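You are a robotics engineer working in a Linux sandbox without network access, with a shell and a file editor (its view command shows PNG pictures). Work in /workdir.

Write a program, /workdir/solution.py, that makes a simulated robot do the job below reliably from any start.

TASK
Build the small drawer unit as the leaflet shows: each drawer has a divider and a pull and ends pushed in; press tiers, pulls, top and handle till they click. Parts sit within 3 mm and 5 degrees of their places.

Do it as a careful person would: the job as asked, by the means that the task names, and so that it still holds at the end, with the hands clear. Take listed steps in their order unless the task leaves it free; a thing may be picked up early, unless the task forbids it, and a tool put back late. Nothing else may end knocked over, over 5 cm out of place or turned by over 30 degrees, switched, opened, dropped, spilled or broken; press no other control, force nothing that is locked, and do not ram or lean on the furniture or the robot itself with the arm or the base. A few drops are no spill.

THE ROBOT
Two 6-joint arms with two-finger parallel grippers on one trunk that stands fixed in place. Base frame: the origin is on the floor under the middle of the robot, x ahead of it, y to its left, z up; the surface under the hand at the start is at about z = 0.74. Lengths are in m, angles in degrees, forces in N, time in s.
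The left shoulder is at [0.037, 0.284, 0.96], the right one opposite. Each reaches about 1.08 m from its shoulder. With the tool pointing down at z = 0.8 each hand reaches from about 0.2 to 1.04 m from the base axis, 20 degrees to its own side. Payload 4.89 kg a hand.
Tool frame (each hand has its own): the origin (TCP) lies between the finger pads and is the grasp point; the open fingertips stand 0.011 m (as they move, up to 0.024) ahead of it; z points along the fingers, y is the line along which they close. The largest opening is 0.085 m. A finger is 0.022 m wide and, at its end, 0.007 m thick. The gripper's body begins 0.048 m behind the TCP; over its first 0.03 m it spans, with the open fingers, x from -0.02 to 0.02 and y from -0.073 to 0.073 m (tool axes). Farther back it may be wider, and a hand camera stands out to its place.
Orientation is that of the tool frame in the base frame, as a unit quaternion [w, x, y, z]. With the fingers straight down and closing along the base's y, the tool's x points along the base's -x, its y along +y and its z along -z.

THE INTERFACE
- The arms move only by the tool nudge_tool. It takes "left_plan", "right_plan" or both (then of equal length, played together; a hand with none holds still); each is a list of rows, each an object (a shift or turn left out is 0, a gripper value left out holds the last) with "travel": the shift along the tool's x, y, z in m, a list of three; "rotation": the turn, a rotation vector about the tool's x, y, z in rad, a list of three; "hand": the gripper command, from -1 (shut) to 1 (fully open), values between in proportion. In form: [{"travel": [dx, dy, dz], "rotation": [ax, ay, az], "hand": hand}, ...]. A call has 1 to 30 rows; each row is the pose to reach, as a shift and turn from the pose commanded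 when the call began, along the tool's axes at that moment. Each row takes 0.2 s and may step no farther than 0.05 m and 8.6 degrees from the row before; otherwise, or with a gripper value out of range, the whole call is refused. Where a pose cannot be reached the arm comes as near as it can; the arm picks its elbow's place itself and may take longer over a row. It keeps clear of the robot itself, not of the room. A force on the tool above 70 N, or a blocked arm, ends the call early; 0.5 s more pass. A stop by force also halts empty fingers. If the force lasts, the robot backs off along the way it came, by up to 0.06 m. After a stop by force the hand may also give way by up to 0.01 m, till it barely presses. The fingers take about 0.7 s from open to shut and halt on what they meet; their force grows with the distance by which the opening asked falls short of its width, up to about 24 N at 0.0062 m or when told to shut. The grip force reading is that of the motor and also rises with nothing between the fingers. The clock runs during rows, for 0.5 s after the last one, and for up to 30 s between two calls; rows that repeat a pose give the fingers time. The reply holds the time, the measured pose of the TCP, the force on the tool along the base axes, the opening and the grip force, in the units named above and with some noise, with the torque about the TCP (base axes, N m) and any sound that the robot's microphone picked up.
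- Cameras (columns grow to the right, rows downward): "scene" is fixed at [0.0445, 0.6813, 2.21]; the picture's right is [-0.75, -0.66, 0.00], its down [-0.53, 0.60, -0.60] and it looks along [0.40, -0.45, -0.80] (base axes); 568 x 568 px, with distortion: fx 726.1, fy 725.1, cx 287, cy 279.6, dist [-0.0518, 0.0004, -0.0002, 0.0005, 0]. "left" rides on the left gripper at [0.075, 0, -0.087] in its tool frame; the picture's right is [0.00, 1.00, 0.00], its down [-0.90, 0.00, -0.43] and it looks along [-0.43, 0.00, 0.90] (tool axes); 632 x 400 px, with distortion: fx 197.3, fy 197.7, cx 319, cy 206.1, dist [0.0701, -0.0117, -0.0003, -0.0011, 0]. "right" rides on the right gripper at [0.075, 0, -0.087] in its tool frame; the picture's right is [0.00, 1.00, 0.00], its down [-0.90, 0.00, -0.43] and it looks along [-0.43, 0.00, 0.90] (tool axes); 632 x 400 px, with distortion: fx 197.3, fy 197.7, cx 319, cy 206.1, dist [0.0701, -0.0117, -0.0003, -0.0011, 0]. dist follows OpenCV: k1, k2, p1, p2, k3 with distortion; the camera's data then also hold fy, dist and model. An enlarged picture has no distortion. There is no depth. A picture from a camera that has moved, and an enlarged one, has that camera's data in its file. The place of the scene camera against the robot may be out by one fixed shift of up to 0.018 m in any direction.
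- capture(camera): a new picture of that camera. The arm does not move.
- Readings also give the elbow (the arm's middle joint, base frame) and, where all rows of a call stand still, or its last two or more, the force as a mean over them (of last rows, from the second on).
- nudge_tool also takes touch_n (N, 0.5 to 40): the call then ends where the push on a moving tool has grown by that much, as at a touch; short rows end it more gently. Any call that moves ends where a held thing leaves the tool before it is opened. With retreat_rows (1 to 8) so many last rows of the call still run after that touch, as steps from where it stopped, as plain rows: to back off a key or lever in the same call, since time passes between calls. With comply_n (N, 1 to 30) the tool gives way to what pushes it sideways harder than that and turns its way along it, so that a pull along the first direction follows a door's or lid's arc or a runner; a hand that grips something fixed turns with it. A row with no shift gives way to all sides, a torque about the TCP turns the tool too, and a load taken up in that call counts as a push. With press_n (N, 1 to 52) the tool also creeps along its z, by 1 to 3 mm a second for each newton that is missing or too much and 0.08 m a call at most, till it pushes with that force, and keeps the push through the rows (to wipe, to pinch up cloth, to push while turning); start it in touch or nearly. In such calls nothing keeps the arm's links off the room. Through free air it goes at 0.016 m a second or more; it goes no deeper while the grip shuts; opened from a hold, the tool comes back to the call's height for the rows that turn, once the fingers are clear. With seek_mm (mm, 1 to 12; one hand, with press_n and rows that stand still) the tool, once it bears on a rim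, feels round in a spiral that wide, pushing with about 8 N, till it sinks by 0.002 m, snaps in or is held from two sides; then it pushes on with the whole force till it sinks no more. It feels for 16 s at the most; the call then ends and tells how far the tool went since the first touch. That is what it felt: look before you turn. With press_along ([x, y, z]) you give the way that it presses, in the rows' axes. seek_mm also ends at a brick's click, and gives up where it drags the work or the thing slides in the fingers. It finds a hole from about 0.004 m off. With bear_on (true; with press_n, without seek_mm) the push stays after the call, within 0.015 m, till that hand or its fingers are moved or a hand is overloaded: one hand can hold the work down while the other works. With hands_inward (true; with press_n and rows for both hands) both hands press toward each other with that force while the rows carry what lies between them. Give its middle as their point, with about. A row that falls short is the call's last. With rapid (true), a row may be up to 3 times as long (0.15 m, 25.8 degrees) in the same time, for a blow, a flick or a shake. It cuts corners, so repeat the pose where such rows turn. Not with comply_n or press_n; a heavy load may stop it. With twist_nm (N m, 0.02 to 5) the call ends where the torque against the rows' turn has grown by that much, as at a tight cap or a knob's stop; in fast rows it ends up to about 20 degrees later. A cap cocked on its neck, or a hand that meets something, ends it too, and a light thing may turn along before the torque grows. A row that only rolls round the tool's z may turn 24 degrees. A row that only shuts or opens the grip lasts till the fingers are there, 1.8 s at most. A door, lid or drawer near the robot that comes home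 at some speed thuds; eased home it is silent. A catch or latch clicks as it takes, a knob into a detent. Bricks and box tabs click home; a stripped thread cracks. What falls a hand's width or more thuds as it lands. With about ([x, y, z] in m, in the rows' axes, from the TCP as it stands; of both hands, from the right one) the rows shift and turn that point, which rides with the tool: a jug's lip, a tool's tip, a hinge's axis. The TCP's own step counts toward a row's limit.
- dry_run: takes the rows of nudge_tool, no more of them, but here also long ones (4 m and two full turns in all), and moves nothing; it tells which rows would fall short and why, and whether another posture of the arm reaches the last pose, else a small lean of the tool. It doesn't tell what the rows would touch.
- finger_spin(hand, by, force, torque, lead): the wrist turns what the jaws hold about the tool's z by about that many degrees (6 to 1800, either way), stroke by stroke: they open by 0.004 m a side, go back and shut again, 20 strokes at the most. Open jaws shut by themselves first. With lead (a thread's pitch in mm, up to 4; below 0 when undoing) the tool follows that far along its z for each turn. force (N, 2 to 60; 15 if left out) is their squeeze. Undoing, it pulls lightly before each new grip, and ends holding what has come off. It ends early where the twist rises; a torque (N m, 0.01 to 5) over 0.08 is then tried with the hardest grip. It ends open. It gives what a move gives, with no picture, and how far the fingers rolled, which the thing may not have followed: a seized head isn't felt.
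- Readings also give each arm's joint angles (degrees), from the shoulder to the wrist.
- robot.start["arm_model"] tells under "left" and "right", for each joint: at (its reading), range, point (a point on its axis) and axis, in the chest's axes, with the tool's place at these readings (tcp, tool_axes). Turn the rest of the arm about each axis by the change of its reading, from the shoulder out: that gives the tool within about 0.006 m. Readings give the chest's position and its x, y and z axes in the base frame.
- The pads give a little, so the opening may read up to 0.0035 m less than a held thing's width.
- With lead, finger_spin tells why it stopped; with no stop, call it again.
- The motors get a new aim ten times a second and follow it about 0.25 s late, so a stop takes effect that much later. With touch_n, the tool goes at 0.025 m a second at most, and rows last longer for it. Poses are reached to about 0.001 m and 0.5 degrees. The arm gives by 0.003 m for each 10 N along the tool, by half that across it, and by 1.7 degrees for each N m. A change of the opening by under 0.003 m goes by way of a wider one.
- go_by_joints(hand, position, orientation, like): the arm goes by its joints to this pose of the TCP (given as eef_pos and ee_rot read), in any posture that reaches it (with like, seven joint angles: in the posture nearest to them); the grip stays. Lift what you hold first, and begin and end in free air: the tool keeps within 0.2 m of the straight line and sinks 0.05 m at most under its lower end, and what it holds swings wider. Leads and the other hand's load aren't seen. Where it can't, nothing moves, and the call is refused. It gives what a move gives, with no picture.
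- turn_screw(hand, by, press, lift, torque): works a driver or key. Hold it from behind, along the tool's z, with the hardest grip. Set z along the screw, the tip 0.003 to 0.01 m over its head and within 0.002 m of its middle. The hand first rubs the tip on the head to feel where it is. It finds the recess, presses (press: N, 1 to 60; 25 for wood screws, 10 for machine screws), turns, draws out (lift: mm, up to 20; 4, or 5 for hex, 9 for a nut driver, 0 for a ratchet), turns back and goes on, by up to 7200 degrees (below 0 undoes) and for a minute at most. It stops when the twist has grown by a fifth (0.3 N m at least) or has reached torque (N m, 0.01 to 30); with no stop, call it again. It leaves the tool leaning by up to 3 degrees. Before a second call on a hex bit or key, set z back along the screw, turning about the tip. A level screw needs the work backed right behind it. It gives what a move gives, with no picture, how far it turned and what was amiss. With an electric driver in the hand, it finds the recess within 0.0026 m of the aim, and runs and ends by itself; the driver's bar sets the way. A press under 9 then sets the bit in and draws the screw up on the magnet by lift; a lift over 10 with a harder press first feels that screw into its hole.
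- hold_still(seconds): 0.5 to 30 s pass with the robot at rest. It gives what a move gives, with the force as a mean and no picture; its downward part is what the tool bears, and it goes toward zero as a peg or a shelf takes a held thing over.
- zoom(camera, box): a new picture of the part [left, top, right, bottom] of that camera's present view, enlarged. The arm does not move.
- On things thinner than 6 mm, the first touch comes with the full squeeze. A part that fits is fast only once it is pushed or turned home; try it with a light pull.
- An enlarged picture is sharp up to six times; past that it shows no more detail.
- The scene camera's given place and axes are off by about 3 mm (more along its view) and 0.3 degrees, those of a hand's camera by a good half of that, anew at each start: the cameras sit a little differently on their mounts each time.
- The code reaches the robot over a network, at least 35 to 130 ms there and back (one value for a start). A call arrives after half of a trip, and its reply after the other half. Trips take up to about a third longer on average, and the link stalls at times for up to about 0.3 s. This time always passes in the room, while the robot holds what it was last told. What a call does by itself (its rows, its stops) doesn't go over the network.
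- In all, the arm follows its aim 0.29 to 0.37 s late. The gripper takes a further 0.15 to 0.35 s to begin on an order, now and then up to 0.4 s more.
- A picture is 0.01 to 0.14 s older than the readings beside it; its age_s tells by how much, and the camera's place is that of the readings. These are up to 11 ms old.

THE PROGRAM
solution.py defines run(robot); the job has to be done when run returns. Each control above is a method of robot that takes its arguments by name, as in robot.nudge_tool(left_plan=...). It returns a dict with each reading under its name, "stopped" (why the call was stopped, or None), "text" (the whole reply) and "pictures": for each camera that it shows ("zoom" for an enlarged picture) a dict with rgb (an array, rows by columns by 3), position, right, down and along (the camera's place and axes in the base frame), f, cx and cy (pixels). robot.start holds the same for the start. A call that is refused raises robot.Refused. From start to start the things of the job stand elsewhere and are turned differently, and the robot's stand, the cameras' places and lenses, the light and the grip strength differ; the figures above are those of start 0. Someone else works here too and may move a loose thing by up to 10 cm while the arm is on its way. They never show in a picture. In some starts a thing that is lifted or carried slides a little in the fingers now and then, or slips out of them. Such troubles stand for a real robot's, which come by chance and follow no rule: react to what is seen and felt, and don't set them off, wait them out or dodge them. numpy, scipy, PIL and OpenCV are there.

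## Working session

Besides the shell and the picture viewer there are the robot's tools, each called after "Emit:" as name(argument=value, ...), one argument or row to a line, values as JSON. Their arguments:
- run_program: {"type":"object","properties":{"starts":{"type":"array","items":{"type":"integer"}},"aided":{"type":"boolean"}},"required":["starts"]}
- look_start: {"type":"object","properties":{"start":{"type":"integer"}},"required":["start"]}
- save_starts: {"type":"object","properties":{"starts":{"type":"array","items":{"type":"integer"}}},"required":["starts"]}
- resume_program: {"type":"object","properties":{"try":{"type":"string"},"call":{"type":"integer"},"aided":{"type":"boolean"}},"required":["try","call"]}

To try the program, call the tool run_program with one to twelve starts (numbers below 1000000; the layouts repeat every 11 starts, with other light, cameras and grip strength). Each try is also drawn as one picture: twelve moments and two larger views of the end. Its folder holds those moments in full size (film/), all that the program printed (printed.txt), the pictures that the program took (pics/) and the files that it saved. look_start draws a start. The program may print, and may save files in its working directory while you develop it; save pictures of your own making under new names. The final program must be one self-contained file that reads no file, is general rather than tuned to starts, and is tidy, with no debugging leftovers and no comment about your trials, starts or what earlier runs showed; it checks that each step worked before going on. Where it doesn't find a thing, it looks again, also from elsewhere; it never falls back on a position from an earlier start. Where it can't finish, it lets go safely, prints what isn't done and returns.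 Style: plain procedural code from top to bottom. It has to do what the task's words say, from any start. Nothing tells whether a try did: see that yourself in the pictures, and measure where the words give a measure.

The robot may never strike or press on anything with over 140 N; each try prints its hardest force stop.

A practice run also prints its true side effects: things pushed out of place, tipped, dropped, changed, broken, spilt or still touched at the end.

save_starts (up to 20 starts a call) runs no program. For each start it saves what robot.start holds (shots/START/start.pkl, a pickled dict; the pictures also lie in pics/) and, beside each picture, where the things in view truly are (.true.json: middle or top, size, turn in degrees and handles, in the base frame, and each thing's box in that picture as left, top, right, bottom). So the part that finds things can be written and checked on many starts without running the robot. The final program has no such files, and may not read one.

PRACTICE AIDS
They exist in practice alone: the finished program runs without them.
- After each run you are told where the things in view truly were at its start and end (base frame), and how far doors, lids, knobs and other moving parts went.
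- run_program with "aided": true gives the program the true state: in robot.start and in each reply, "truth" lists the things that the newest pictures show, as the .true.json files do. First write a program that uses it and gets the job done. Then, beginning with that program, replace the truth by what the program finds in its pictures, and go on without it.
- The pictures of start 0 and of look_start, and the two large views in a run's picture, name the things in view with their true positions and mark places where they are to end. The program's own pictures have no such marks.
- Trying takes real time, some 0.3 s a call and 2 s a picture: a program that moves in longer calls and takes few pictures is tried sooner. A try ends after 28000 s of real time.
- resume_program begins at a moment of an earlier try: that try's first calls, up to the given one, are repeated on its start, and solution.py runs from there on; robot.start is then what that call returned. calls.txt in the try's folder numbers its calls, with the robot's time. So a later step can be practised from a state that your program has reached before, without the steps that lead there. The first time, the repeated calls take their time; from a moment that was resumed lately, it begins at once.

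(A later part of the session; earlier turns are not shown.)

Emit:
run_program(
  starts=[42,43,44,45,46,47,48,49,50,51,52,53],
  aided=true,
)

```text
start 42: the program ran to its end; ended at 1445 s after 665 calls; force stops 0; side effects: none; picture: runs/037_start42/film.png
truly, at the start (base frame, m): grey tier middle [0.873, -0.124, 0.765], turned -85.0 degrees; frosted drawer middle [0.668, -0.256, 0.758], turned 174.0 degrees; drawer divider middle [0.81, 0.227, 0.761], turned -79.0 degrees; frosted drawer middle [0.775, -0.413, 0.758], turned -114.0 degrees; drawer divider middle [0.844, 0.233, 0.761], turned -79.0 degrees; frosted drawer middle [0.947, -0.266, 0.758], turned -93.0 degrees; drawer divider middle [0.879, 0.24, 0.761], turned -79.0 degrees; purple tier middle [0.678, 0.179, 0.765], turned 26.0 degrees; yellow tier middle [0.688, -0.097, 0.765], turned 4.0 degrees; top tray middle [0.867, 0.05, 0.748], turned -151.0 degrees; carry handle middle [0.924, 0.238, 0.776], turned -100.0 degrees; drawer pull middle [1.123, -0.372, 0.749], turned 34.0 degrees; drawer pull middle [0.972, -0.399, 0.749], turned 47.0 degrees; drawer pull middle [0.844, -0.3, 0.749], turned -72.0 degrees; boxwood sprig middle [0.667, 0.387, 0.771], turned -90.0 degrees; boxwood sprig middle [0.721, 0.387, 0.771], turned -90.0 degrees
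truly, at the end (base frame, m): grey tier middle [0.736, -0.049, 0.765], turned -91.0 degrees; frosted drawer middle [0.734, -0.048, 0.849], turned -90.0 degrees; drawer divider middle [0.746, -0.049, 0.805], turned -91.0 degrees; frosted drawer middle [0.734, -0.049, 0.805], turned -91.0 degrees; drawer divider middle [0.747, -0.048, 0.761], turned -91.0 degrees; frosted drawer middle [0.735, -0.048, 0.761], turned -91.0 degrees; drawer divider middle [0.746, -0.048, 0.849], turned -90.0 degrees; purple tier middle [0.736, -0.049, 0.809], turned -91.0 degrees; yellow tier middle [0.736, -0.049, 0.853], turned -91.0 degrees; top tray middle [0.736, -0.049, 0.881], turned -91.0 degrees; carry handle middle [0.736, -0.049, 0.897], turned 89.0 degrees; drawer pull middle [0.664, -0.047, 0.859], turned -90.0 degrees; drawer pull middle [0.664, -0.048, 0.814], turned -90.0 degrees; drawer pull middle [0.665, -0.047, 0.77], turned -91.0 degrees; boxwood sprig middle [0.667, 0.387, 0.771], turned -90.0 degrees; yellow grass sprig middle [0.667, 0.453, 0.771], turned -90.0 degrees
Trouble: the right hand was stopped on its way: the held thing left the tool
Trouble: the left hand was stopped on its way: the held thing left the tool
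Trouble: the left hand was stopped on its way: the held thing left the tool
Trouble: no handle is to be seen
Trouble: no handle is to be seen
Trouble: no handle is to be seen
Trouble: no handle is to be seen
Done.

start 43: the program ran to its end; ended at 1365 s after 635 calls; force stops 0; side effects: none; picture: runs/037_start43/film.png
truly, at the start (base frame, m): grey tier middle [0.866, -0.099, 0.765], turned -98.0 degrees; frosted drawer middle [0.69, -0.251, 0.758], turned -84.0 degrees; drawer divider middle [0.83, 0.212, 0.761], turned -95.0 degrees; frosted drawer middle [0.745, -0.392, 0.758], turned -168.0 degrees; drawer divider middle [0.865, 0.209, 0.761], turned -95.0 degrees; frosted drawer middle [0.903, -0.292, 0.758], turned 147.0 degrees; drawer divider middle [0.9, 0.206, 0.761], turned -95.0 degrees; purple tier middle [0.7, 0.127, 0.765], turned 111.0 degrees; yellow tier middle [0.69, -0.045, 0.765], turned 83.0 degrees; top tray middle [0.873, 0.062, 0.748], turned -95.0 degrees; carry handle middle [0.937, 0.203, 0.767], turned -95.0 degrees; drawer pull middle [0.693, -0.159, 0.749], turned 168.0 degrees; drawer pull middle [0.93, -0.433, 0.749], turned 172.0 degrees; drawer pull middle [1.024, -0.471, 0.749], turned -156.0 degrees; boxwood sprig middle [0.667, 0.387, 0.771], turned -90.0 degrees; boxwood sprig middle [0.721, 0.387, 0.771], turned -90.0 degrees
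truly, at the end (base frame, m): grey tier middle [0.726, -0.043, 0.765], turned -91.0 degrees; frosted drawer middle [0.724, -0.043, 0.761], turned -91.0 degrees; drawer divider middle [0.735, -0.043, 0.849], turned -90.0 degrees; frosted drawer middle [0.724, -0.043, 0.805], turned -91.0 degrees; drawer divider middle [0.736, -0.043, 0.805], turned -91.0 degrees; frosted drawer middle [0.723, -0.043, 0.849], turned -90.0 degrees; drawer divider middle [0.736, -0.043, 0.761], turned -91.0 degrees; purple tier middle [0.726, -0.043, 0.809], turned -91.0 degrees; yellow tier middle [0.726, -0.043, 0.853], turned -91.0 degrees; top tray middle [0.726, -0.043, 0.881], turned -91.0 degrees; carry handle middle [0.726, -0.043, 0.897], turned -91.0 degrees; drawer pull middle [0.655, -0.042, 0.814], turned -91.0 degrees; drawer pull middle [0.655, -0.042, 0.77], turned -91.0 degrees; drawer pull middle [0.653, -0.042, 0.859], turned -90.0 degrees; boxwood sprig middle [0.667, 0.387, 0.771], turned -90.0 degrees; yellow grass sprig middle [0.667, 0.453, 0.771], turned -90.0 degrees
Trouble: the drawer 2 is not where it was
Trouble: the right hand was stopped on its way: the held thing left the tool
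Trouble: the right hand was stopped on its way: the held thing left the tool
Trouble: the right hand was stopped on its way: the held thing left the tool
Trouble: the pull 1 sits badly in the fingers
Trouble: the left hand was stopped on its way: the held thing left the tool
Trouble: the left hand was stopped on its way: the held thing left the tool
Done.

start 44: the program ran to its end; ended at 930 s after 481 calls; force stops 0; side effects: none; picture: runs/037_start44/film.png
truly, at the start (base frame, m): grey tier middle [0.856, -0.133, 0.765], turned 89.0 degrees; frosted drawer middle [0.709, -0.208, 0.758], turned -89.0 degrees; drawer divider middle [0.822, 0.253, 0.761], turned -94.0 degrees; frosted drawer middle [0.731, -0.409, 0.758], turned -36.0 degrees; drawer divider middle [0.857, 0.25, 0.761], turned -94.0 degrees; frosted drawer middle [0.885, -0.324, 0.758], turned 175.0 degrees; drawer divider middle [0.892, 0.248, 0.761], turned -94.0 degrees; purple tier middle [0.699, 0.245, 0.765], turned 116.0 degrees; yellow tier middle [0.687, -0.035, 0.765], turned -18.0 degrees; top tray middle [0.879, 0.099, 0.748], turned 98.0 degrees; carry handle middle [0.929, 0.245, 0.767], turned -94.0 degrees; drawer pull middle [0.955, -0.478, 0.749], turned -18.0 degrees; drawer pull middle [0.968, -0.369, 0.749], turned -72.0 degrees; drawer pull middle [1.016, -0.222, 0.749], turned -178.0 degrees; boxwood sprig middle [0.667, 0.387, 0.771], turned -90.0 degrees; boxwood sprig middle [0.721, 0.387, 0.771], turned -90.0 degrees
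truly, at the end (base frame, m): grey tier middle [0.748, -0.026, 0.765], turned -90.0 degrees; frosted drawer middle [0.746, -0.025, 0.761], turned -90.0 degrees; drawer divider middle [0.758, -0.026, 0.849], turned -90.0 degrees; frosted drawer middle [0.746, -0.026, 0.849], turned -90.0 degrees; drawer divider middle [0.759, -0.025, 0.761], turned -90.0 degrees; frosted drawer middle [0.746, -0.025, 0.805], turned -90.0 degrees; drawer divider middle [0.758, -0.025, 0.805], turned -90.0 degrees; purple tier middle [0.748, -0.026, 0.809], turned -90.0 degrees; yellow tier middle [0.748, -0.026, 0.853], turned -90.0 degrees; top tray middle [0.748, -0.026, 0.881], turned 90.0 degrees; carry handle middle [0.748, -0.026, 0.897], turned -90.0 degrees; drawer pull middle [0.677, -0.025, 0.77], turned -90.0 degrees; drawer pull middle [0.677, -0.025, 0.814], turned -90.0 degrees; drawer pull middle [0.677, -0.026, 0.859], turned -90.0 degrees; boxwood sprig middle [0.667, 0.387, 0.771], turned -90.0 degrees; yellow grass sprig middle [0.667, 0.453, 0.771], turned -90.0 degrees
Trouble: the drawer 3 is not where it was
Trouble: the right hand was stopped on its way: the held thing left the tool
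Trouble: the right hand was stopped on its way: the held thing left the tool
Trouble: the left hand was stopped on its way: stopped in row 5 (left hand): the held thing left th
Trouble: the right hand was stopped on its way: the held thing left the tool
Trouble: the left hand was stopped on its way: the held thing left the tool
Done.

start 45: the program ran to its end; ended at 951 s after 478 calls; force stops 0; side effects: none; picture: runs/037_start45/film.png
truly, at the start (base frame, m): grey tier middle [0.909, -0.115, 0.765], turned -79.0 degrees; frosted drawer middle [0.718, -0.18, 0.758], turned -161.0 degrees; drawer divider middle [0.855, 0.232, 0.761], turned -76.0 degrees; frosted drawer middle [0.71, -0.41, 0.758], turned 78.0 degrees; drawer divider middle [0.889, 0.24, 0.761], turned -76.0 degrees; frosted drawer middle [0.934, -0.249, 0.758], turned -87.0 degrees; drawer divider middle [0.923, 0.249, 0.761], turned -76.0 degrees; purple tier middle [0.719, 0.232, 0.765], turned -52.0 degrees; yellow tier middle [0.711, 0.026, 0.765], turned -32.0 degrees; top tray middle [0.908, 0.062, 0.748], turned 25.0 degrees; carry handle middle [0.959, 0.257, 0.767], turned -76.0 degrees; drawer pull middle [0.923, -0.393, 0.749], turned 91.0 degrees; drawer pull middle [0.863, -0.435, 0.749], turned 165.0 degrees; drawer pull middle [0.991, -0.393, 0.749], turned -9.0 degrees; boxwood sprig middle [0.667, 0.387, 0.771], turned -90.0 degrees; boxwood sprig middle [0.721, 0.387, 0.771], turned -90.0 degrees
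truly, at the end (base frame, m): grey tier middle [0.748, -0.024, 0.765], turned -91.0 degrees; frosted drawer middle [0.746, -0.023, 0.849], turned -91.0 degrees; drawer divider middle [0.759, -0.023, 0.761], turned -91.0 degrees; frosted drawer middle [0.746, -0.023, 0.805], turned -91.0 degrees; drawer divider middle [0.758, -0.023, 0.805], turned -91.0 degrees; frosted drawer middle [0.746, -0.023, 0.761], turned -91.0 degrees; drawer divider middle [0.758, -0.023, 0.849], turned -91.0 degrees; purple tier middle [0.748, -0.024, 0.809], turned -91.0 degrees; yellow tier middle [0.748, -0.024, 0.853], turned -91.0 degrees; top tray middle [0.748, -0.024, 0.881], turned 89.0 degrees; carry handle middle [0.748, -0.024, 0.897], turned -91.0 degrees; drawer pull middle [0.677, -0.022, 0.814], turned -91.0 degrees; drawer pull middle [0.676, -0.022, 0.77], turned -91.0 degrees; drawer pull middle [0.676, -0.022, 0.859], turned -91.0 degrees; boxwood sprig middle [0.667, 0.387, 0.771], turned -90.0 degrees; yellow grass sprig middle [0.667, 0.453, 0.771], turned -90.0 degrees
Trouble: the right hand was stopped on its way: the held thing left the tool
Trouble: the right hand was stopped on its way: the held thing left the tool
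Trouble: the right hand was stopped on its way: the held thing left the tool
Trouble: the left hand was stopped on its way: the held thing left the tool
Trouble: the left hand was stopped on its way: the held thing left the tool
Done.

start 46: the program ran to its end; ended at 998 s after 493 calls; force stops 0; side effects: none; picture: runs/037_start46/film.png
truly, at the start (base frame, m): grey tier middle [0.803, -0.102, 0.765], turned 172.0 degrees; frosted drawer middle [0.752, -0.294, 0.758], turned 40.0 degrees; drawer divider middle [0.868, 0.234, 0.761], turned -83.0 degrees; frosted drawer middle [0.752, -0.448, 0.758], turned -74.0 degrees; drawer divider middle [0.903, 0.238, 0.761], turned -83.0 degrees; frosted drawer middle [0.964, -0.106, 0.758], turned 113.0 degrees; drawer divider middle [0.937, 0.242, 0.761], turned -83.0 degrees; purple tier middle [0.748, 0.268, 0.765], turned -168.0 degrees; yellow tier middle [0.778, 0.097, 0.765], turned -86.0 degrees; top tray middle [0.989, 0.061, 0.748], turned -100.0 degrees; carry handle middle [0.974, 0.247, 0.767], turned -83.0 degrees; drawer pull middle [0.879, -0.226, 0.749], turned 53.0 degrees; drawer pull middle [0.96, -0.258, 0.749], turned 125.0 degrees; drawer pull middle [0.866, -0.311, 0.749], turned 149.0 degrees; boxwood sprig middle [0.717, 0.387, 0.771], turned -90.0 degrees; boxwood sprig middle [0.771, 0.387, 0.771], turned -90.0 degrees
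truly, at the end (base frame, m): grey tier middle [0.802, -0.043, 0.765], turned -90.0 degrees; frosted drawer middle [0.801, -0.043, 0.805], turned -90.0 degrees; drawer divider middle [0.813, -0.043, 0.805], turned -90.0 degrees; frosted drawer middle [0.8, -0.043, 0.761], turned -90.0 degrees; drawer divider middle [0.812, -0.042, 0.761], turned -90.0 degrees; frosted drawer middle [0.799, -0.043, 0.849], turned -90.0 degrees; drawer divider middle [0.811, -0.043, 0.849], turned -90.0 degrees; purple tier middle [0.802, -0.043, 0.809], turned -90.0 degrees; yellow tier middle [0.802, -0.043, 0.853], turned -90.0 degrees; top tray middle [0.802, -0.043, 0.881], turned -90.0 degrees; carry handle middle [0.802, -0.043, 0.897], turned -90.0 degrees; drawer pull middle [0.731, -0.043, 0.814], turned -90.0 degrees; drawer pull middle [0.729, -0.043, 0.859], turned -90.0 degrees; drawer pull middle [0.73, -0.043, 0.77], turned -91.0 degrees; boxwood sprig middle [0.717, 0.387, 0.771], turned -90.0 degrees; yellow grass sprig middle [0.717, 0.453, 0.771], turned -90.0 degrees
Trouble: the right hand was stopped on its way: the held thing left the tool
Trouble: the right hand was stopped on its way: the held thing left the tool
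Trouble: the right hand was stopped on its way: the held thing left the tool
Trouble: the right hand was stopped on its way: stopped in row 22 (right hand): the held thing left
Trouble: the left hand was stopped on its way: the held thing left the tool
Done.

start 47: the program ran to its end; ended at 1237 s after 646 calls; force stops 0; side effects: tier pull2 on the floor; picture: runs/037_start47/film.png
truly, at the start (base frame, m): grey tier middle [0.873, -0.079, 0.765], turned -99.0 degrees; frosted drawer middle [0.692, -0.123, 0.758], turned 155.0 degrees; drawer divider middle [0.822, 0.212, 0.761], turned -89.0 degrees; frosted drawer middle [0.879, -0.437, 0.758], turned 74.0 degrees; drawer divider middle [0.857, 0.213, 0.761], turned -89.0 degrees; frosted drawer middle [0.855, -0.293, 0.758], turned 87.0 degrees; drawer divider middle [0.892, 0.213, 0.761], turned -89.0 degrees; purple tier middle [0.71, 0.241, 0.765], turned 5.0 degrees; yellow tier middle [0.671, 0.056, 0.765], turned -15.0 degrees; top tray middle [0.852, 0.082, 0.748], turned 92.0 degrees; carry handle middle [0.929, 0.214, 0.767], turned -89.0 degrees; drawer pull middle [0.703, -0.417, 0.749], turned -56.0 degrees; drawer pull middle [0.726, -0.344, 0.749], turned -167.0 degrees; drawer pull middle [0.991, -0.318, 0.749], turned -114.0 degrees; boxwood sprig middle [0.667, 0.387, 0.771], turned -90.0 degrees; boxwood sprig middle [0.721, 0.387, 0.771], turned -90.0 degrees
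truly, at the end (base frame, m): grey tier middle [0.711, 0.032, 0.765], turned -90.0 degrees; frosted drawer middle [0.71, 0.033, 0.761], turned -90.0 degrees; drawer divider middle [0.722, 0.032, 0.849], turned -90.0 degrees; frosted drawer middle [0.71, 0.032, 0.849], turned -90.0 degrees; drawer divider middle [0.722, 0.033, 0.761], turned -90.0 degrees; frosted drawer middle [0.71, 0.033, 0.805], turned -90.0 degrees; drawer divider middle [0.722, 0.033, 0.805], turned -90.0 degrees; purple tier middle [0.711, 0.032, 0.809], turned -90.0 degrees; yellow tier middle [0.711, 0.032, 0.853], turned -90.0 degrees; top tray middle [0.711, 0.032, 0.881], turned 90.0 degrees; carry handle middle [0.711, 0.032, 0.897], turned -90.0 degrees; drawer pull middle [0.64, 0.032, 0.77], turned -90.0 degrees; drawer pull middle [-0.134, -0.653, 0.012], turned -73.0 degrees; drawer pull middle [0.64, 0.033, 0.814], turned -90.0 degrees; boxwood sprig middle [0.667, 0.387, 0.771], turned -90.0 degrees; yellow grass sprig middle [0.667, 0.453, 0.771], turned -90.0 degrees
Trouble: the right hand was stopped on its way: the held thing left the tool
Trouble: the right hand was stopped on its way: the held thing left the tool
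Trouble: the right hand was stopped on its way: the held thing left the tool
Trouble: the left hand was stopped on its way: the held thing left the tool
Trouble: the divider 1 does not go onto its seat
Trouble: the right hand was stopped on its way: the held thing left the tool
Trouble: no pull is to be seen
Trouble: no pull is to be seen
Trouble: no pull is to be seen
Trouble: no pull is to be seen
Trouble: the left hand was stopped on its way: the held thing left the tool
Done.

start 48: the program ran to its end; ended at 855 s after 460 calls; force stops 0; side effects: none; picture: runs/037_start48/film.png
truly, at the start (base frame, m): grey tier middle [0.915, -0.143, 0.765], turned -105.0 degrees; frosted drawer middle [0.705, -0.256, 0.758], turned -28.0 degrees; drawer divider middle [0.867, 0.235, 0.761], turned -105.0 degrees; frosted drawer middle [0.777, -0.422, 0.758], turned -6.0 degrees; drawer divider middle [0.901, 0.226, 0.761], turned -105.0 degrees; frosted drawer middle [0.915, -0.284, 0.758], turned -86.0 degrees; drawer divider middle [0.935, 0.217, 0.761], turned -105.0 degrees; purple tier middle [0.698, 0.131, 0.765], turned -22.0 degrees; yellow tier middle [0.692, -0.075, 0.765], turned 39.0 degrees; top tray middle [0.895, 0.028, 0.748], turned 173.0 degrees; carry handle middle [0.981, 0.22, 0.776], turned -136.0 degrees; drawer pull middle [1.066, -0.31, 0.749], turned -92.0 degrees; drawer pull middle [0.898, -0.397, 0.749], turned 56.0 degrees; drawer pull middle [0.664, -0.466, 0.749], turned -36.0 degrees; yellow grass sprig middle [0.667, 0.453, 0.771], turned -90.0 degrees; thumb nut middle [0.667, 0.62, 0.75], turned 180.0 degrees
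truly, at the end (base frame, m): grey tier middle [0.749, -0.032, 0.765], turned -90.0 degrees; frosted drawer middle [0.748, -0.032, 0.805], turned -89.0 degrees; frosted drawer middle [0.747, -0.031, 0.849], turned -90.0 degrees; frosted drawer middle [0.747, -0.033, 0.761], turned -89.0 degrees; purple tier middle [0.749, -0.032, 0.809], turned -89.0 degrees; yellow tier middle [0.749, -0.032, 0.853], turned -90.0 degrees; top tray middle [0.749, -0.032, 0.881], turned -90.0 degrees; carry handle middle [0.749, -0.032, 0.897], turned -90.0 degrees; drawer pull middle [0.678, -0.032, 0.859], turned -90.0 degrees; drawer pull middle [0.678, -0.033, 0.814], turned -90.0 degrees; drawer pull middle [0.678, -0.033, 0.77], turned -90.0 degrees; boxwood sprig middle [0.667, 0.387, 0.771], turned -90.0 degrees; yellow grass sprig middle [0.667, 0.453, 0.771], turned -90.0 degrees; boxwood sprig middle [0.721, 0.387, 0.771], turned -90.0 degrees; purple flower sprig middle [0.721, 0.453, 0.771], turned -90.0 degrees; yellow grass sprig middle [0.775, 0.387, 0.771], turned -90.0 degrees
Trouble: the grey tier met something above the table
Trouble: the right hand was stopped on its way: the held thing left the tool
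Trouble: the left hand was stopped on its way: the held thing left the tool
Trouble: the left hand was stopped on its way: the held thing left the tool
Done.

start 49: the program ran to its end; ended at 837 s after 403 calls; force stops 0; side effects: none; picture: runs/037_start49/film.png
truly, at the start (base frame, m): grey tier middle [0.701, -0.099, 0.765], turned -75.0 degrees; frosted drawer middle [0.689, -0.264, 0.758], turned -91.0 degrees; drawer divider middle [0.84, 0.255, 0.761], turned -109.0 degrees; frosted drawer middle [0.73, -0.409, 0.758], turned -93.0 degrees; drawer divider middle [0.874, 0.244, 0.761], turned -109.0 degrees; frosted drawer middle [0.922, -0.136, 0.758], turned -104.0 degrees; drawer divider middle [0.907, 0.232, 0.761], turned -109.0 degrees; purple tier middle [0.702, 0.262, 0.765], turned 124.0 degrees; yellow tier middle [0.711, 0.077, 0.765], turned -88.0 degrees; top tray middle [0.917, 0.053, 0.748], turned 27.0 degrees; carry handle middle [0.942, 0.22, 0.767], turned -109.0 degrees; drawer pull middle [0.857, -0.347, 0.749], turned -113.0 degrees; drawer pull middle [0.986, -0.263, 0.749], turned 68.0 degrees; drawer pull middle [0.897, -0.282, 0.749], turned -148.0 degrees; boxwood sprig middle [0.667, 0.387, 0.771], turned -90.0 degrees; boxwood sprig middle [0.721, 0.387, 0.771], turned -90.0 degrees
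truly, at the end (base frame, m): grey tier middle [0.75, -0.066, 0.765], turned -90.0 degrees; frosted drawer middle [0.749, -0.065, 0.761], turned -90.0 degrees; drawer divider middle [0.76, -0.065, 0.849], turned -90.0 degrees; frosted drawer middle [0.749, -0.066, 0.805], turned -90.0 degrees; drawer divider middle [0.761, -0.066, 0.805], turned -90.0 degrees; frosted drawer middle [0.748, -0.065, 0.849], turned -90.0 degrees; drawer divider middle [0.761, -0.065, 0.761], turned -90.0 degrees; purple tier middle [0.75, -0.066, 0.809], turned -90.0 degrees; yellow tier middle [0.75, -0.066, 0.853], turned -90.0 degrees; top tray middle [0.75, -0.066, 0.881], turned 90.0 degrees; carry handle middle [0.75, -0.066, 0.897], turned -90.0 degrees; drawer pull middle [0.679, -0.065, 0.77], turned -91.0 degrees; drawer pull middle [0.678, -0.065, 0.859], turned -90.0 degrees; drawer pull middle [0.679, -0.066, 0.814], turned -90.0 degrees; boxwood sprig middle [0.667, 0.387, 0.771], turned -90.0 degrees; yellow grass sprig middle [0.667, 0.453, 0.771], turned -90.0 degrees
Trouble: the left hand was stopped on its way: the held thing left the tool
Trouble: the left hand was stopped on its way: the held thing left the tool
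Done.

start 50: the program ran to its end; ended at 1645 s after 772 calls; force stops 0; side effects: none; picture: runs/037_start50/film.png
truly, at the start (base frame, m): grey tier middle [0.883, -0.127, 0.765], turned -99.0 degrees; frosted drawer middle [0.708, -0.289, 0.758], turned -81.0 degrees; drawer divider middle [0.838, 0.203, 0.761], turned -80.0 degrees; frosted drawer middle [0.851, -0.434, 0.758], turned 81.0 degrees; drawer divider middle [0.873, 0.209, 0.761], turned -80.0 degrees; frosted drawer middle [0.923, -0.284, 0.758], turned -93.0 degrees; drawer divider middle [0.907, 0.215, 0.761], turned -80.0 degrees; purple tier middle [0.715, 0.07, 0.765], turned 73.0 degrees; yellow tier middle [0.702, -0.114, 0.765], turned 61.0 degrees; top tray middle [0.953, 0.031, 0.748], turned -95.0 degrees; carry handle middle [0.944, 0.221, 0.767], turned -80.0 degrees; drawer pull middle [0.996, -0.367, 0.749], turned 169.0 degrees; drawer pull middle [0.722, -0.445, 0.749], turned -28.0 degrees; drawer pull middle [0.661, -0.384, 0.749], turned 141.0 degrees; boxwood sprig middle [0.667, 0.387, 0.771], turned -90.0 degrees; beech parts holder middle [0.893, 0.212, 0.748], turned -80.0 degrees
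truly, at the end (base frame, m): grey tier middle [0.744, 0.036, 0.765], turned -91.0 degrees; frosted drawer middle [0.741, 0.036, 0.805], turned -90.0 degrees; drawer divider middle [0.753, 0.036, 0.805], turned -90.0 degrees; frosted drawer middle [0.742, 0.036, 0.849], turned -91.0 degrees; drawer divider middle [0.755, 0.036, 0.849], turned 89.0 degrees; frosted drawer middle [0.741, 0.037, 0.761], turned -91.0 degrees; drawer divider middle [0.754, 0.037, 0.761], turned -91.0 degrees; purple tier middle [0.744, 0.036, 0.809], turned -91.0 degrees; yellow tier middle [0.744, 0.036, 0.853], turned -91.0 degrees; top tray middle [0.744, 0.036, 0.881], turned -91.0 degrees; carry handle middle [0.713, 0.034, 0.882], turned -86.0 degrees; drawer pull middle [0.673, 0.037, 0.859], turned -91.0 degrees; drawer pull middle [0.672, 0.038, 0.77], turned -91.0 degrees; drawer pull middle [0.671, 0.037, 0.814], turned -90.0 degrees; boxwood sprig middle [0.667, 0.387, 0.771], turned -90.0 degrees; yellow grass sprig middle [0.667, 0.453, 0.771], turned -90.0 degrees
Trouble: the right hand was stopped on its way: the held thing left the tool
Trouble: the right hand was stopped on its way: stopped in row 7 (right hand): the held thing left 
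Trouble: the right hand was stopped on its way: the held thing left the tool
Trouble: the left hand was stopped on its way: the held thing left the tool
Trouble: the left hand could not give way
Trouble: the fingers did not close on the top tray
Trouble: the right hand was stopped on its way: the held thing left the tool
Trouble: the left hand was stopped on its way: the held thing left the tool
Trouble: the handle is not seen after shifting it
Not done: handle, pushing the drawers in

start 51: the program ran to its end; ended at 1767 s after 799 calls; force stops 0; side effects: none; picture: runs/037_start51/film.png
truly, at the start (base frame, m): grey tier middle [0.867, -0.141, 0.765], turned -90.0 degrees; frosted drawer middle [0.702, -0.116, 0.758], turned 92.0 degrees; drawer divider middle [0.866, 0.196, 0.761], turned -75.0 degrees; frosted drawer middle [0.699, -0.423, 0.758], turned -100.0 degrees; drawer divider middle [0.9, 0.205, 0.761], turned -75.0 degrees; frosted drawer middle [0.872, -0.3, 0.758], turned 84.0 degrees; drawer divider middle [0.934, 0.215, 0.761], turned -75.0 degrees; purple tier middle [0.709, 0.197, 0.765], turned -94.0 degrees; yellow tier middle [0.728, 0.04, 0.765], turned -86.0 degrees; top tray middle [0.908, 0.035, 0.748], turned 32.0 degrees; carry handle middle [0.969, 0.224, 0.767], turned -75.0 degrees; drawer pull middle [0.921, -0.389, 0.749], turned -170.0 degrees; drawer pull middle [0.715, -0.331, 0.749], turned -167.0 degrees; drawer pull middle [1.001, -0.217, 0.749], turned -104.0 degrees; boxwood sprig middle [0.667, 0.387, 0.771], turned -90.0 degrees; boxwood sprig middle [0.721, 0.387, 0.771], turned -90.0 degrees
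truly, at the end (base frame, m): grey tier middle [0.753, 0.01, 0.765], turned -89.0 degrees; frosted drawer middle [0.752, 0.011, 0.805], turned -89.0 degrees; drawer divider middle [0.764, 0.011, 0.805], turned -89.0 degrees; frosted drawer middle [0.752, 0.011, 0.761], turned -89.0 degrees; drawer divider middle [0.764, 0.011, 0.761], turned -89.0 degrees; frosted drawer middle [0.752, 0.011, 0.849], turned -89.0 degrees; drawer divider middle [0.764, 0.011, 0.849], turned 91.0 degrees; purple tier middle [0.753, 0.01, 0.809], turned -89.0 degrees; yellow tier middle [0.753, 0.01, 0.853], turned -89.0 degrees; top tray middle [0.753, 0.01, 0.881], turned -89.0 degrees; carry handle middle [0.753, 0.01, 0.897], turned 91.0 degrees; drawer pull middle [0.682, 0.01, 0.814], turned -88.0 degrees; drawer pull middle [0.682, 0.01, 0.77], turned -90.0 degrees; drawer pull middle [0.682, 0.01, 0.859], turned -89.0 degrees; boxwood sprig middle [0.667, 0.387, 0.771], turned -90.0 degrees; yellow grass sprig middle [0.667, 0.453, 0.771], turned -90.0 degrees
Trouble: the right hand was stopped on its way: the held thing left the tool
Trouble: the right hand was stopped on its way: the held thing left the tool
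Trouble: the left hand was stopped on its way: the held thing left the tool
Trouble: the right hand could not give way
Trouble: the fingers did not close on the divider 1
Trouble: the right hand was stopped on its way: the held thing left the tool
Trouble: the left hand was stopped on its way: stopped in row 6 (left hand): the held thing left th
Trouble: the left hand could not give way
Trouble: the left hand was stopped on its way: the held thing left the tool
Done.

start 52: the program ran to its end; ended at 1282 s after 623 calls; force stops 0; side effects: none; picture: runs/037_start52/film.png
truly, at the start (base frame, m): grey tier middle [0.896, -0.17, 0.765], turned -91.0 degrees; frosted drawer middle [0.737, -0.243, 0.758], turned 80.0 degrees; drawer divider middle [0.865, 0.135, 0.761], turned -99.0 degrees; frosted drawer middle [0.713, -0.485, 0.758], turned 174.0 degrees; drawer divider middle [0.9, 0.13, 0.761], turned -99.0 degrees; frosted drawer middle [0.952, -0.324, 0.758], turned 8.0 degrees; drawer divider middle [0.934, 0.124, 0.761], turned -99.0 degrees; purple tier middle [0.742, 0.206, 0.765], turned 113.0 degrees; yellow tier middle [0.754, -0.026, 0.765], turned 80.0 degrees; top tray middle [1.015, -0.015, 0.748], turned -5.0 degrees; carry handle middle [0.971, 0.119, 0.767], turned -99.0 degrees; drawer pull middle [0.875, -0.47, 0.749], turned 69.0 degrees; drawer pull middle [0.886, -0.524, 0.749], turned -125.0 degrees; drawer pull middle [0.85, -0.368, 0.749], turned 53.0 degrees; boxwood sprig middle [0.717, 0.337, 0.771], turned -90.0 degrees; boxwood sprig middle [0.771, 0.337, 0.771], turned -90.0 degrees
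truly, at the end (base frame, m): grey tier middle [0.803, -0.003, 0.765], turned -90.0 degrees; frosted drawer middle [0.8, -0.004, 0.805], turned -89.0 degrees; drawer divider middle [0.813, -0.003, 0.761], turned -89.0 degrees; frosted drawer middle [0.801, -0.003, 0.761], turned -89.0 degrees; drawer divider middle [0.812, -0.003, 0.805], turned -89.0 degrees; frosted drawer middle [0.801, -0.004, 0.849], turned -90.0 degrees; drawer divider middle [0.813, -0.003, 0.849], turned -90.0 degrees; purple tier middle [0.803, -0.003, 0.809], turned -90.0 degrees; yellow tier middle [0.803, -0.003, 0.853], turned -90.0 degrees; top tray middle [0.803, -0.003, 0.881], turned 90.0 degrees; carry handle middle [0.803, -0.003, 0.897], turned -90.0 degrees; drawer pull middle [0.734, -0.12, 0.749], turned 180.0 degrees; drawer pull middle [0.731, -0.004, 0.77], turned -90.0 degrees; drawer pull middle [0.732, -0.004, 0.859], turned -90.0 degrees; yellow grass sprig middle [0.717, 0.403, 0.771], turned -90.0 degrees; boxwood sprig middle [0.717, 0.337, 0.771], turned -90.0 degrees
Trouble: the yellow tier is not where it was
Trouble: the left hand was stopped on its way: the held thing left the tool
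Trouble: the right hand was stopped on its way: the held thing left the tool
Trouble: the fingers met something on their way to the pull 1
Trouble: the fingers met something on their way to the pull 1
Trouble: the fingers met something on their way to the pull 1
Trouble: the right hand was stopped on its way: the held thing left the tool
Trouble: the left hand was stopped on its way: the held thing left the tool
Trouble: the left hand was stopped on its way: the held thing left the tool
Done.

start 53: the program ran to its end; ended at 1126 s after 560 calls; force stops 0; side effects: none; picture: runs/037_start53/film.png
truly, at the start (base frame, m): grey tier middle [0.873, -0.124, 0.765], turned -85.0 degrees; frosted drawer middle [0.668, -0.256, 0.758], turned 174.0 degrees; drawer divider middle [0.81, 0.227, 0.761], turned -79.0 degrees; frosted drawer middle [0.775, -0.413, 0.758], turned -114.0 degrees; drawer divider middle [0.844, 0.233, 0.761], turned -79.0 degrees; frosted drawer middle [0.947, -0.266, 0.758], turned -93.0 degrees; drawer divider middle [0.879, 0.24, 0.761], turned -79.0 degrees; purple tier middle [0.678, 0.179, 0.765], turned 26.0 degrees; yellow tier middle [0.688, -0.097, 0.765], turned 4.0 degrees; top tray middle [0.867, 0.05, 0.748], turned -151.0 degrees; carry handle middle [0.924, 0.238, 0.776], turned -100.0 degrees; drawer pull middle [1.123, -0.372, 0.749], turned 34.0 degrees; drawer pull middle [0.972, -0.399, 0.749], turned 47.0 degrees; drawer pull middle [0.844, -0.3, 0.749], turned -72.0 degrees; boxwood sprig middle [0.667, 0.387, 0.771], turned -90.0 degrees; boxwood sprig middle [0.721, 0.387, 0.771], turned -90.0 degrees
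truly, at the end (base frame, m): grey tier middle [0.735, -0.046, 0.765], turned -90.0 degrees; frosted drawer middle [0.734, -0.045, 0.849], turned -90.0 degrees; drawer divider middle [0.746, -0.045, 0.805], turned -90.0 degrees; frosted drawer middle [0.734, -0.045, 0.805], turned -90.0 degrees; drawer divider middle [0.746, -0.046, 0.849], turned -90.0 degrees; frosted drawer middle [0.734, -0.046, 0.761], turned -91.0 degrees; drawer divider middle [0.746, -0.046, 0.761], turned 90.0 degrees; purple tier middle [0.735, -0.046, 0.809], turned -90.0 degrees; yellow tier middle [0.735, -0.046, 0.853], turned -90.0 degrees; top tray middle [0.735, -0.046, 0.881], turned -91.0 degrees; carry handle middle [0.735, -0.046, 0.897], turned 89.0 degrees; drawer pull middle [0.664, -0.045, 0.859], turned -89.0 degrees; drawer pull middle [0.664, -0.045, 0.814], turned -90.0 degrees; drawer pull middle [0.664, -0.045, 0.77], turned -90.0 degrees; boxwood sprig middle [0.667, 0.387, 0.771], turned -90.0 degrees; yellow grass sprig middle [0.667, 0.453, 0.771], turned -90.0 degrees
Trouble: the right hand was stopped on its way: the held thing left the tool
Trouble: the left hand was stopped on its way: the held thing left the tool
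Trouble: the purple tier could not be lifted
Trouble: the right hand was stopped on its way: the held thing left the tool
Trouble: the left hand could not give way
Trouble: the top tray could not be lifted
Trouble: the left hand was stopped on its way: the held thing left the tool
Done.
```

```bash
cd /workdir; grep -c "PRINT DROP" runs/037_*/log.txt | awk -F: '{s+=$2} END{print s" drops"}'; n=$(grep -n "DROP handle" runs/037_start50/log.txt | cut -d: -f1); tail -n +$n runs/037_start50/log.txt | grep -E "^(>> tug|>> drag|<< tug|<< drag|<< recognise|>> recognise|PRINT|>> pick|>> hand_over)|touch_n" | cut -c1-170 | head -90
```

```text
51 drops
PRINT DROP handle 9
PRINT Trouble: the left hand was stopped on its way: the held thing left the tool
>> recognise ([710.0, 20.0, 883.0], [([717.0, 45.0, 882.0], -86.0, 90)])
<< recognise ([716.6, 44.9, 881.8], 'up', [0.0, -1.0, 0.01], 'top tray')
>> tug ('handle', [-6.9, -4.0, 0.0])
<< tug False
>> drag ('handle', [-6.9, -4.0, 0.0])
#568 t1098.5 l[8] [705.8, 44.9, 919.2] F[-0.6, 0.2, -0.1] o0.0 {'touch_n': 4}  
#569 t1101.4 l[16] [706.2, 45.8, 911.5] F[0.4, 0.5, -0.3] o0.0 {'touch_n': 3} STOP:stopped in row 12 (left hand): the force on the tool changed by as much as was asked; t
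#570 t1102.6 l[3] [699.1, 40.9, 911.3] F[-0.3, -0.3, -0.7] o0.0 {'touch_n': 10}  
<< drag True
>> recognise ([710.0, 41.0, 882.0], [([716.0, 44.0, 882.0], -86.0, 90)])
<< recognise ([715.9, 44.3, 882.0], 'up', [-0.0, 1.0, 0.02], 'top tray')
>> tug ('handle', [-4.0, -6.9, 0.0])
<< tug False
>> drag ('handle', [-4.0, -6.9, 0.0])
#582 t1140.9 l[8] [704.9, 45.3, 919.7] F[-0.5, 0.1, -0.3] o0.0 {'touch_n': 4}  
#583 t1143.6 l[17] [705.0, 45.7, 911.4] F[0.6, 0.0, 0.1] o0.0 {'touch_n': 3} STOP:stopped in row 11 (left hand): the force on the tool changed by as much as was asked; th
#584 t1144.8 l[3] [701.8, 39.0, 911.4] F[0.1, 1.9, 2.2] o0.0 {'touch_n': 10}  
<< drag True
>> recognise ([712.0, 37.0, 882.0], [([715.0, 43.0, 882.0], -86.0, 90)])
<< recognise ([714.7, 43.0, 881.9], 'up', [-0.0, 1.0, 0.02], 'top tray')
>> tug ('handle', [-0.0, -8.0, 0.0])
<< tug False
>> drag ('handle', [-0.0, -8.0, 0.0])
#596 t1180.1 l[8] [704.1, 44.0, 919.1] F[0.5, -0.1, 1.1] o0.0 {'touch_n': 4}  
#597 t1182.9 l[16] [703.8, 44.0, 911.4] F[0.0, -0.1, 0.5] o0.0 {'touch_n': 3} STOP:stopped in row 11 (left hand): the force on the tool changed by as much as was asked; t
#598 t1184.1 l[3] [703.5, 35.9, 911.3] F[0.1, 0.2, 2.6] o0.0 {'touch_n': 10}  
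<< drag True
>> recognise ([715.0, 35.0, 882.0], [([715.0, 40.0, 882.0], -86.0, 90)])
<< recognise ([714.4, 40.5, 881.7], 'up', [-0.0, 1.0, 0.01], 'top tray')
>> tug ('handle', [-6.9, 4.0, 0.0])
<< tug False
>> drag ('handle', [-6.9, 4.0, 0.0])
#610 t1218.7 r[8] [703.1, 41.0, 919.7] F[-0.8, 0.3, 0.3] o0.1 {'touch_n': 4}  
#611 t1221.7 r[17] [703.3, 41.1, 911.4] F[0.6, 0.2, 0.3] o0.1 {'touch_n': 3} STOP:stopped in row 12 (right hand): the force on the tool changed by as much as was asked; t
#612 t1222.9 r[3] [697.2, 44.7, 911.4] F[1.1, 0.8, 3.5] o0.1 {'touch_n': 10}  
<< drag True
>> recognise ([707.0, 45.0, 882.0], [([710.0, 43.0, 882.0], -86.0, 90)])
<< recognise None
PRINT Trouble: the handle is not seen after shifting it
>> recognise ([705.0, 20.0, 883.0], [([710.0, 43.0, 882.0], -86.0, 90)])
<< recognise ([710.1, 43.4, 881.6], 'up', [0.0, -1.0, 0.03], 'top tray')
>> tug ('handle', [4.0, -6.9, 0.0])
<< tug False
>> drag ('handle', [4.0, -6.9, 0.0])
#647 t1302.5 l[8] [698.8, 44.3, 919.4] F[-0.3, 0.8, -0.5] o0.0 {'touch_n': 4}  
#648 t1305.2 l[17] [699.0, 44.1, 911.5] F[0.1, 0.2, 0.8] o0.0 {'touch_n': 3} STOP:stopped in row 11 (left hand): the force on the tool changed by as much as was asked; th
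#649 t1306.4 l[3] [703.1, 37.5, 911.2] F[0.1, 0.6, 2.2] o0.0 {'touch_n': 10}  
<< drag True
>> recognise ([714.0, 37.0, 882.0], [([711.0, 42.0, 882.0], -86.0, 90)])
<< recognise ([710.3, 42.5, 882.0], 'up', [0.0, -1.0, 0.02], 'top tray')
>> tug ('handle', [4.0, -6.9, 0.0])
<< tug False
>> drag ('handle', [4.0, -6.9, 0.0])
#661 t1343.3 l[8] [699.4, 43.2, 919.1] F[-0.1, -0.4, 0.2] o0.0 {'touch_n': 4}  
#662 t1346.2 l[16] [699.7, 42.8, 911.4] F[0.1, -0.1, 0.6] o0.0 {'touch_n': 3} STOP:stopped in row 12 (left hand): the force on the tool changed by as much as was asked; t
#663 t1347.5 l[3] [703.0, 37.0, 911.4] F[-1.0, 0.5, 3.0] o0.0 {'touch_n': 10}  
<< drag True
>> recognise ([714.0, 36.0, 882.0], [([713.0, 39.0, 882.0], -86.0, 90)])
<< recognise ([712.9, 39.3, 882.0], 'up', [0.0, -1.0, 0.01], 'top tray')
>> tug ('handle', [-0.0, -8.0, 0.0])
<< tug False
>> drag ('handle', [-0.0, -8.0, 0.0])
#675 t1382.4 r[8] [702.5, 39.7, 919.3] F[-0.3, -0.9, 0.5] o0.1 {'touch_n': 4}  
#676 t1385.1 r[16] [701.6, 40.1, 911.6] F[-1.1, -0.2, 0.8] o0.1 {'touch_n': 3} STOP:stopped in row 11 (right hand): the force on the tool changed by as much as was asked;
#677 t1386.4 r[3] [701.9, 32.2, 911.4] F[0.5, -0.4, 2.2] o0.1 {'touch_n': 10}  
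<< drag True
>> recognise ([713.0, 31.0, 882.0], [([713.0, 35.0, 882.0], -86.0, 90)])
<< recognise ([713.1, 34.9, 881.9], 'up', [0.0, 1.0, 0.02], 'top tray')
>> tug ('handle', [-4.0, -6.9, 0.0])
<< tug False
>> drag ('handle', [-4.0, -6.9, 0.0])
#689 t1420.4 r[8] [702.4, 32.4, 919.6] F[-0.6, -0.6, -0.4] o0.1 {'touch_n': 4}  
#690 t1423.1 r[17] [702.1, 32.3, 911.6] F[-0.4, 0.4, 0.5] o0.1 {'touch_n': 3} STOP:stopped in row 10 (right hand): the force on the tool changed by as much as was asked; 
#691 t1424.3 r[3] [698.0, 25.7, 911.4] F[1.1, 0.9, 3.3] o0.1 {'touch_n': 10}  
<< drag True
>> recognise ([709.0, 28.0, 882.0], [([710.0, 30.0, 882.0], -86.0, 90)])
<< recognise ([710.1, 30.2, 881.9], 'up', [-0.0, -1.0, 0.02], 'top tray')
>> tug ('handle', [0.0, 16.0, 0.0])
<< tug False
>> drag ('handle', [0.0, 16.0, 0.0])
#703 t1459.7 l[8] [699.6, 28.2, 919.9] F[-0.8, 0.3, 0.6] o0.0 {'touch_n': 4}  
#704 t1462.3 l[17] [699.6, 28.2, 911.5] F[0.0, 0.6, 0.9] o0.0 {'touch_n': 3} STOP:stopped in row 10 (left hand): the force on the tool changed by as much as was asked; th
#705 t1464.1 l[6] [699.4, 44.0, 911.4] F[-0.7, -1.4, 2.5] o0.0 {'touch_n': 10}  
<< drag True
>> recognise ([710.0, 46.0, 882.0], [([710.0, 39.0, 882.0], -86.0, 90)])
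<< recognise ([710.2, 39.9, 881.9], 'up', [0.01, -1.0, 0.02], 'top tray')
>> tug ('handle', [4.0, -6.9, 0.0])
<< tug False
```

```bash
cd /workdir && n=$(grep -n "DROP pull 1" runs/037_start52/log.txt | cut -d: -f1); tail -n +$n runs/037_start52/log.txt | grep -E "^(>> tug|>> drag|<< tug|<< drag|<< recognise|>> recognise|PRINT|>> pick|>> hand_over|>> set_down)|touch_n|fit.* pull 1" | cut -c1-190 | head -42
```

```text
PRINT DROP pull 1 0
PRINT Trouble: the right hand was stopped on its way: the held thing left the tool
>> recognise ([905.0, -500.0, 743.0], [([901.0, -500.0, 751.0], 118.0, 90)])
  fit50 pull 1 ['r', 'r', 'r', 'r'] e0.72 c0.71 [438, 264, 275, 270] [-0.0, -0.0, 0.0, 0.0, 0.0, -0.01]
<< recognise ([901.2, -500.0, 751.2], 'up', [0.81, 0.58, 0.01], None)
>> set_down ('yellow tier', [780.0, -240.0, 739.7, 0.0, 0.0, 90.0])
>> pick_up ('yellow tier', 'right', 'tilt', 0, 'w', 3.0, [0.0, 64.0, 42.0], 2.2)
#213 t416.7 r[11] [927.2, -465.3, 782.1] F[0.2, 0.3, -1.0] o14.0 {'touch_n': 5}  
#219 t428.6 r[17] [715.1, -241.0, 782.1] F[-0.7, -0.4, 0.1] o2.9 {'touch_n': 3} STOP:stopped in row 17 (right hand): the force on the tool changed by as much as was asked; the commanded pose
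>> set_down ('pull 1', [877.6, -489.9, 750.5, 102.19, 4.12, 86.49])
>> pick_up ('pull 1', 'right', 'tilt', 6, 'w', 17.8, [17.0, 7.0, 9.0], 2.0)
  fit54 pull 1 ['r'] e0.57 c0.88 [157] [-0.1, -0.5, -0.0, 0.0, 0.0, -0.02]
#225 t458.2 r[14] [899.2, -495.5, 767.1] F[0.4, 0.5, 0.4] o28.6 {'touch_n': 5}  
  fit55 pull 1 ['r'] e0.83 c0.95 [122] [-0.3, 0.1, -0.9, 0.13, 0.06, 0.02]
#231 t470.1 r[17] [887.8, -490.4, 767.1] F[0.3, -0.4, 1.0] o18.0 {'touch_n': 3} STOP:stopped in row 17 (right hand): the force on the tool changed by as much as was asked; the commanded pose
  fit56 pull 1 ['r'] e0.76 c0.88 [200] [-0.3, -0.5, -0.1, 0.0, 0.0, 0.4]
>> hand_over ('pull 1', 'right', [775.7, 79.0, 869.7, -6.7, -58.9, -155.56], [0.0, 19.2, 9.0, 90.0, -0.0, -0.0], [0.0, 7.0, 26.3, 127.28, -127.28, -0.0])
>> pick_up ('pull 1', 'right', 'tilt', 54, 'w', 17.8, [0.0, 19.0, 9.0], 0.0)
  fit57 pull 1 ['r'] e0.66 c0.99 [173] [-0.1, -0.2, -0.1, 0.0, 0.0, -0.99]
#237 t484.2 r[15] [878.5, -507.9, 763.0] F[-0.4, -0.5, 0.0] o29.2 {'touch_n': 5} STOP:stopped in row 15 (right hand): the force on the tool changed by as much as was asked; the commanded pos
PRINT Trouble: the fingers met something on their way to the pull 1
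#238 t487.4 r[11] [878.7, -508.3, 823.7] F[-0.4, 0.2, 0.6] o29.2 {'touch_n': 20}  
>> hand_over ('pull 1', 'right', [760.7, 47.8, 874.4, -24.54, -64.0, -166.4], [0.0, 19.2, 9.0, 90.0, -0.0, -0.0], [0.0, 7.0, 26.3, 127.28, -127.28, -0.0])
>> pick_up ('pull 1', 'right', 'tilt', 54, 'w', 17.8, [0.0, 19.0, 9.0], 0.0)
  fit58 pull 1 ['r'] e0.64 c1.00 [188] [-0.2, -0.6, -0.1, 0.0, 0.0, -0.6]
#255 t519.7 r[15] [877.6, -508.5, 762.6] F[-0.2, 0.8, 3.5] o29.4 {'touch_n': 5} STOP:stopped in row 15 (right hand): the force on the tool changed by as much as was asked; the commanded pose
PRINT Trouble: the fingers met something on their way to the pull 1
#256 t523.0 r[11] [876.4, -508.6, 824.0] F[-0.7, -0.5, -0.1] o29.3 {'touch_n': 20}  
>> hand_over ('pull 1', 'right', [825.2, -40.3, 867.0, 29.1, -66.38, -149.42], [0.0, 19.2, 9.0, 90.0, -0.0, -0.0], [0.0, 7.0, 26.3, 127.28, -127.28, -0.0])
>> pick_up ('pull 1', 'right', 'tilt', 54, 'w', 17.8, [0.0, 19.0, 9.0], 0.0)
  fit59 pull 1 ['r'] e0.70 c0.99 [196] [0.3, -0.6, -0.1, 0.0, 0.0, -0.38]
#273 t554.9 r[15] [877.3, -507.6, 762.9] F[0.4, 0.0, 0.7] o29.3 {'touch_n': 5} STOP:stopped in row 15 (right hand): the force on the tool changed by as much as was asked; the commanded pose 
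PRINT Trouble: the fingers met something on their way to the pull 1
#274 t558.1 r[10] [876.3, -506.8, 822.7] F[-0.9, -0.6, 0.2] o29.3 {'touch_n': 20}  
>> hand_over ('pull 1', 'right', [764.9, -142.2, 859.7, -6.7, -58.9, -155.56], [0.0, 19.2, 9.0, 90.0, -0.0, -0.0], [0.0, 7.0, 26.3, 127.28, -127.28, -0.0])
>> pick_up ('pull 1', 'right', 'tilt', 54, 'w', 17.8, [0.0, 19.0, 9.0], 0.0)
  fit60 pull 1 ['r'] e0.64 c0.99 [179] [0.2, -0.7, -0.1, 0.0, 0.0, -0.33]
#291 t589.5 r[15] [878.0, -507.6, 762.7] F[-0.4, -0.2, 3.9] o29.3 {'touch_n': 5}  
  fit61 pull 1 ['l', 'r'] e0.71 c0.79 [188, 121] [-1.1, 0.1, -0.4, 0.6, -0.62, -0.15]
#299 t608.1 l[16] [766.4, -129.6, 882.0] F[-0.3, -0.4, 0.1] o43.0 {'touch_n': 4}  
>> set_down ('pull 1', [735.0, -120.0, 739.7, 0.0, 0.0, 180.0])
  fit62 pull 1 ['l'] e0.59 c0.95 [237] [0.1, -0.1, 0.6, 0.32, -0.47, 0.18]
```

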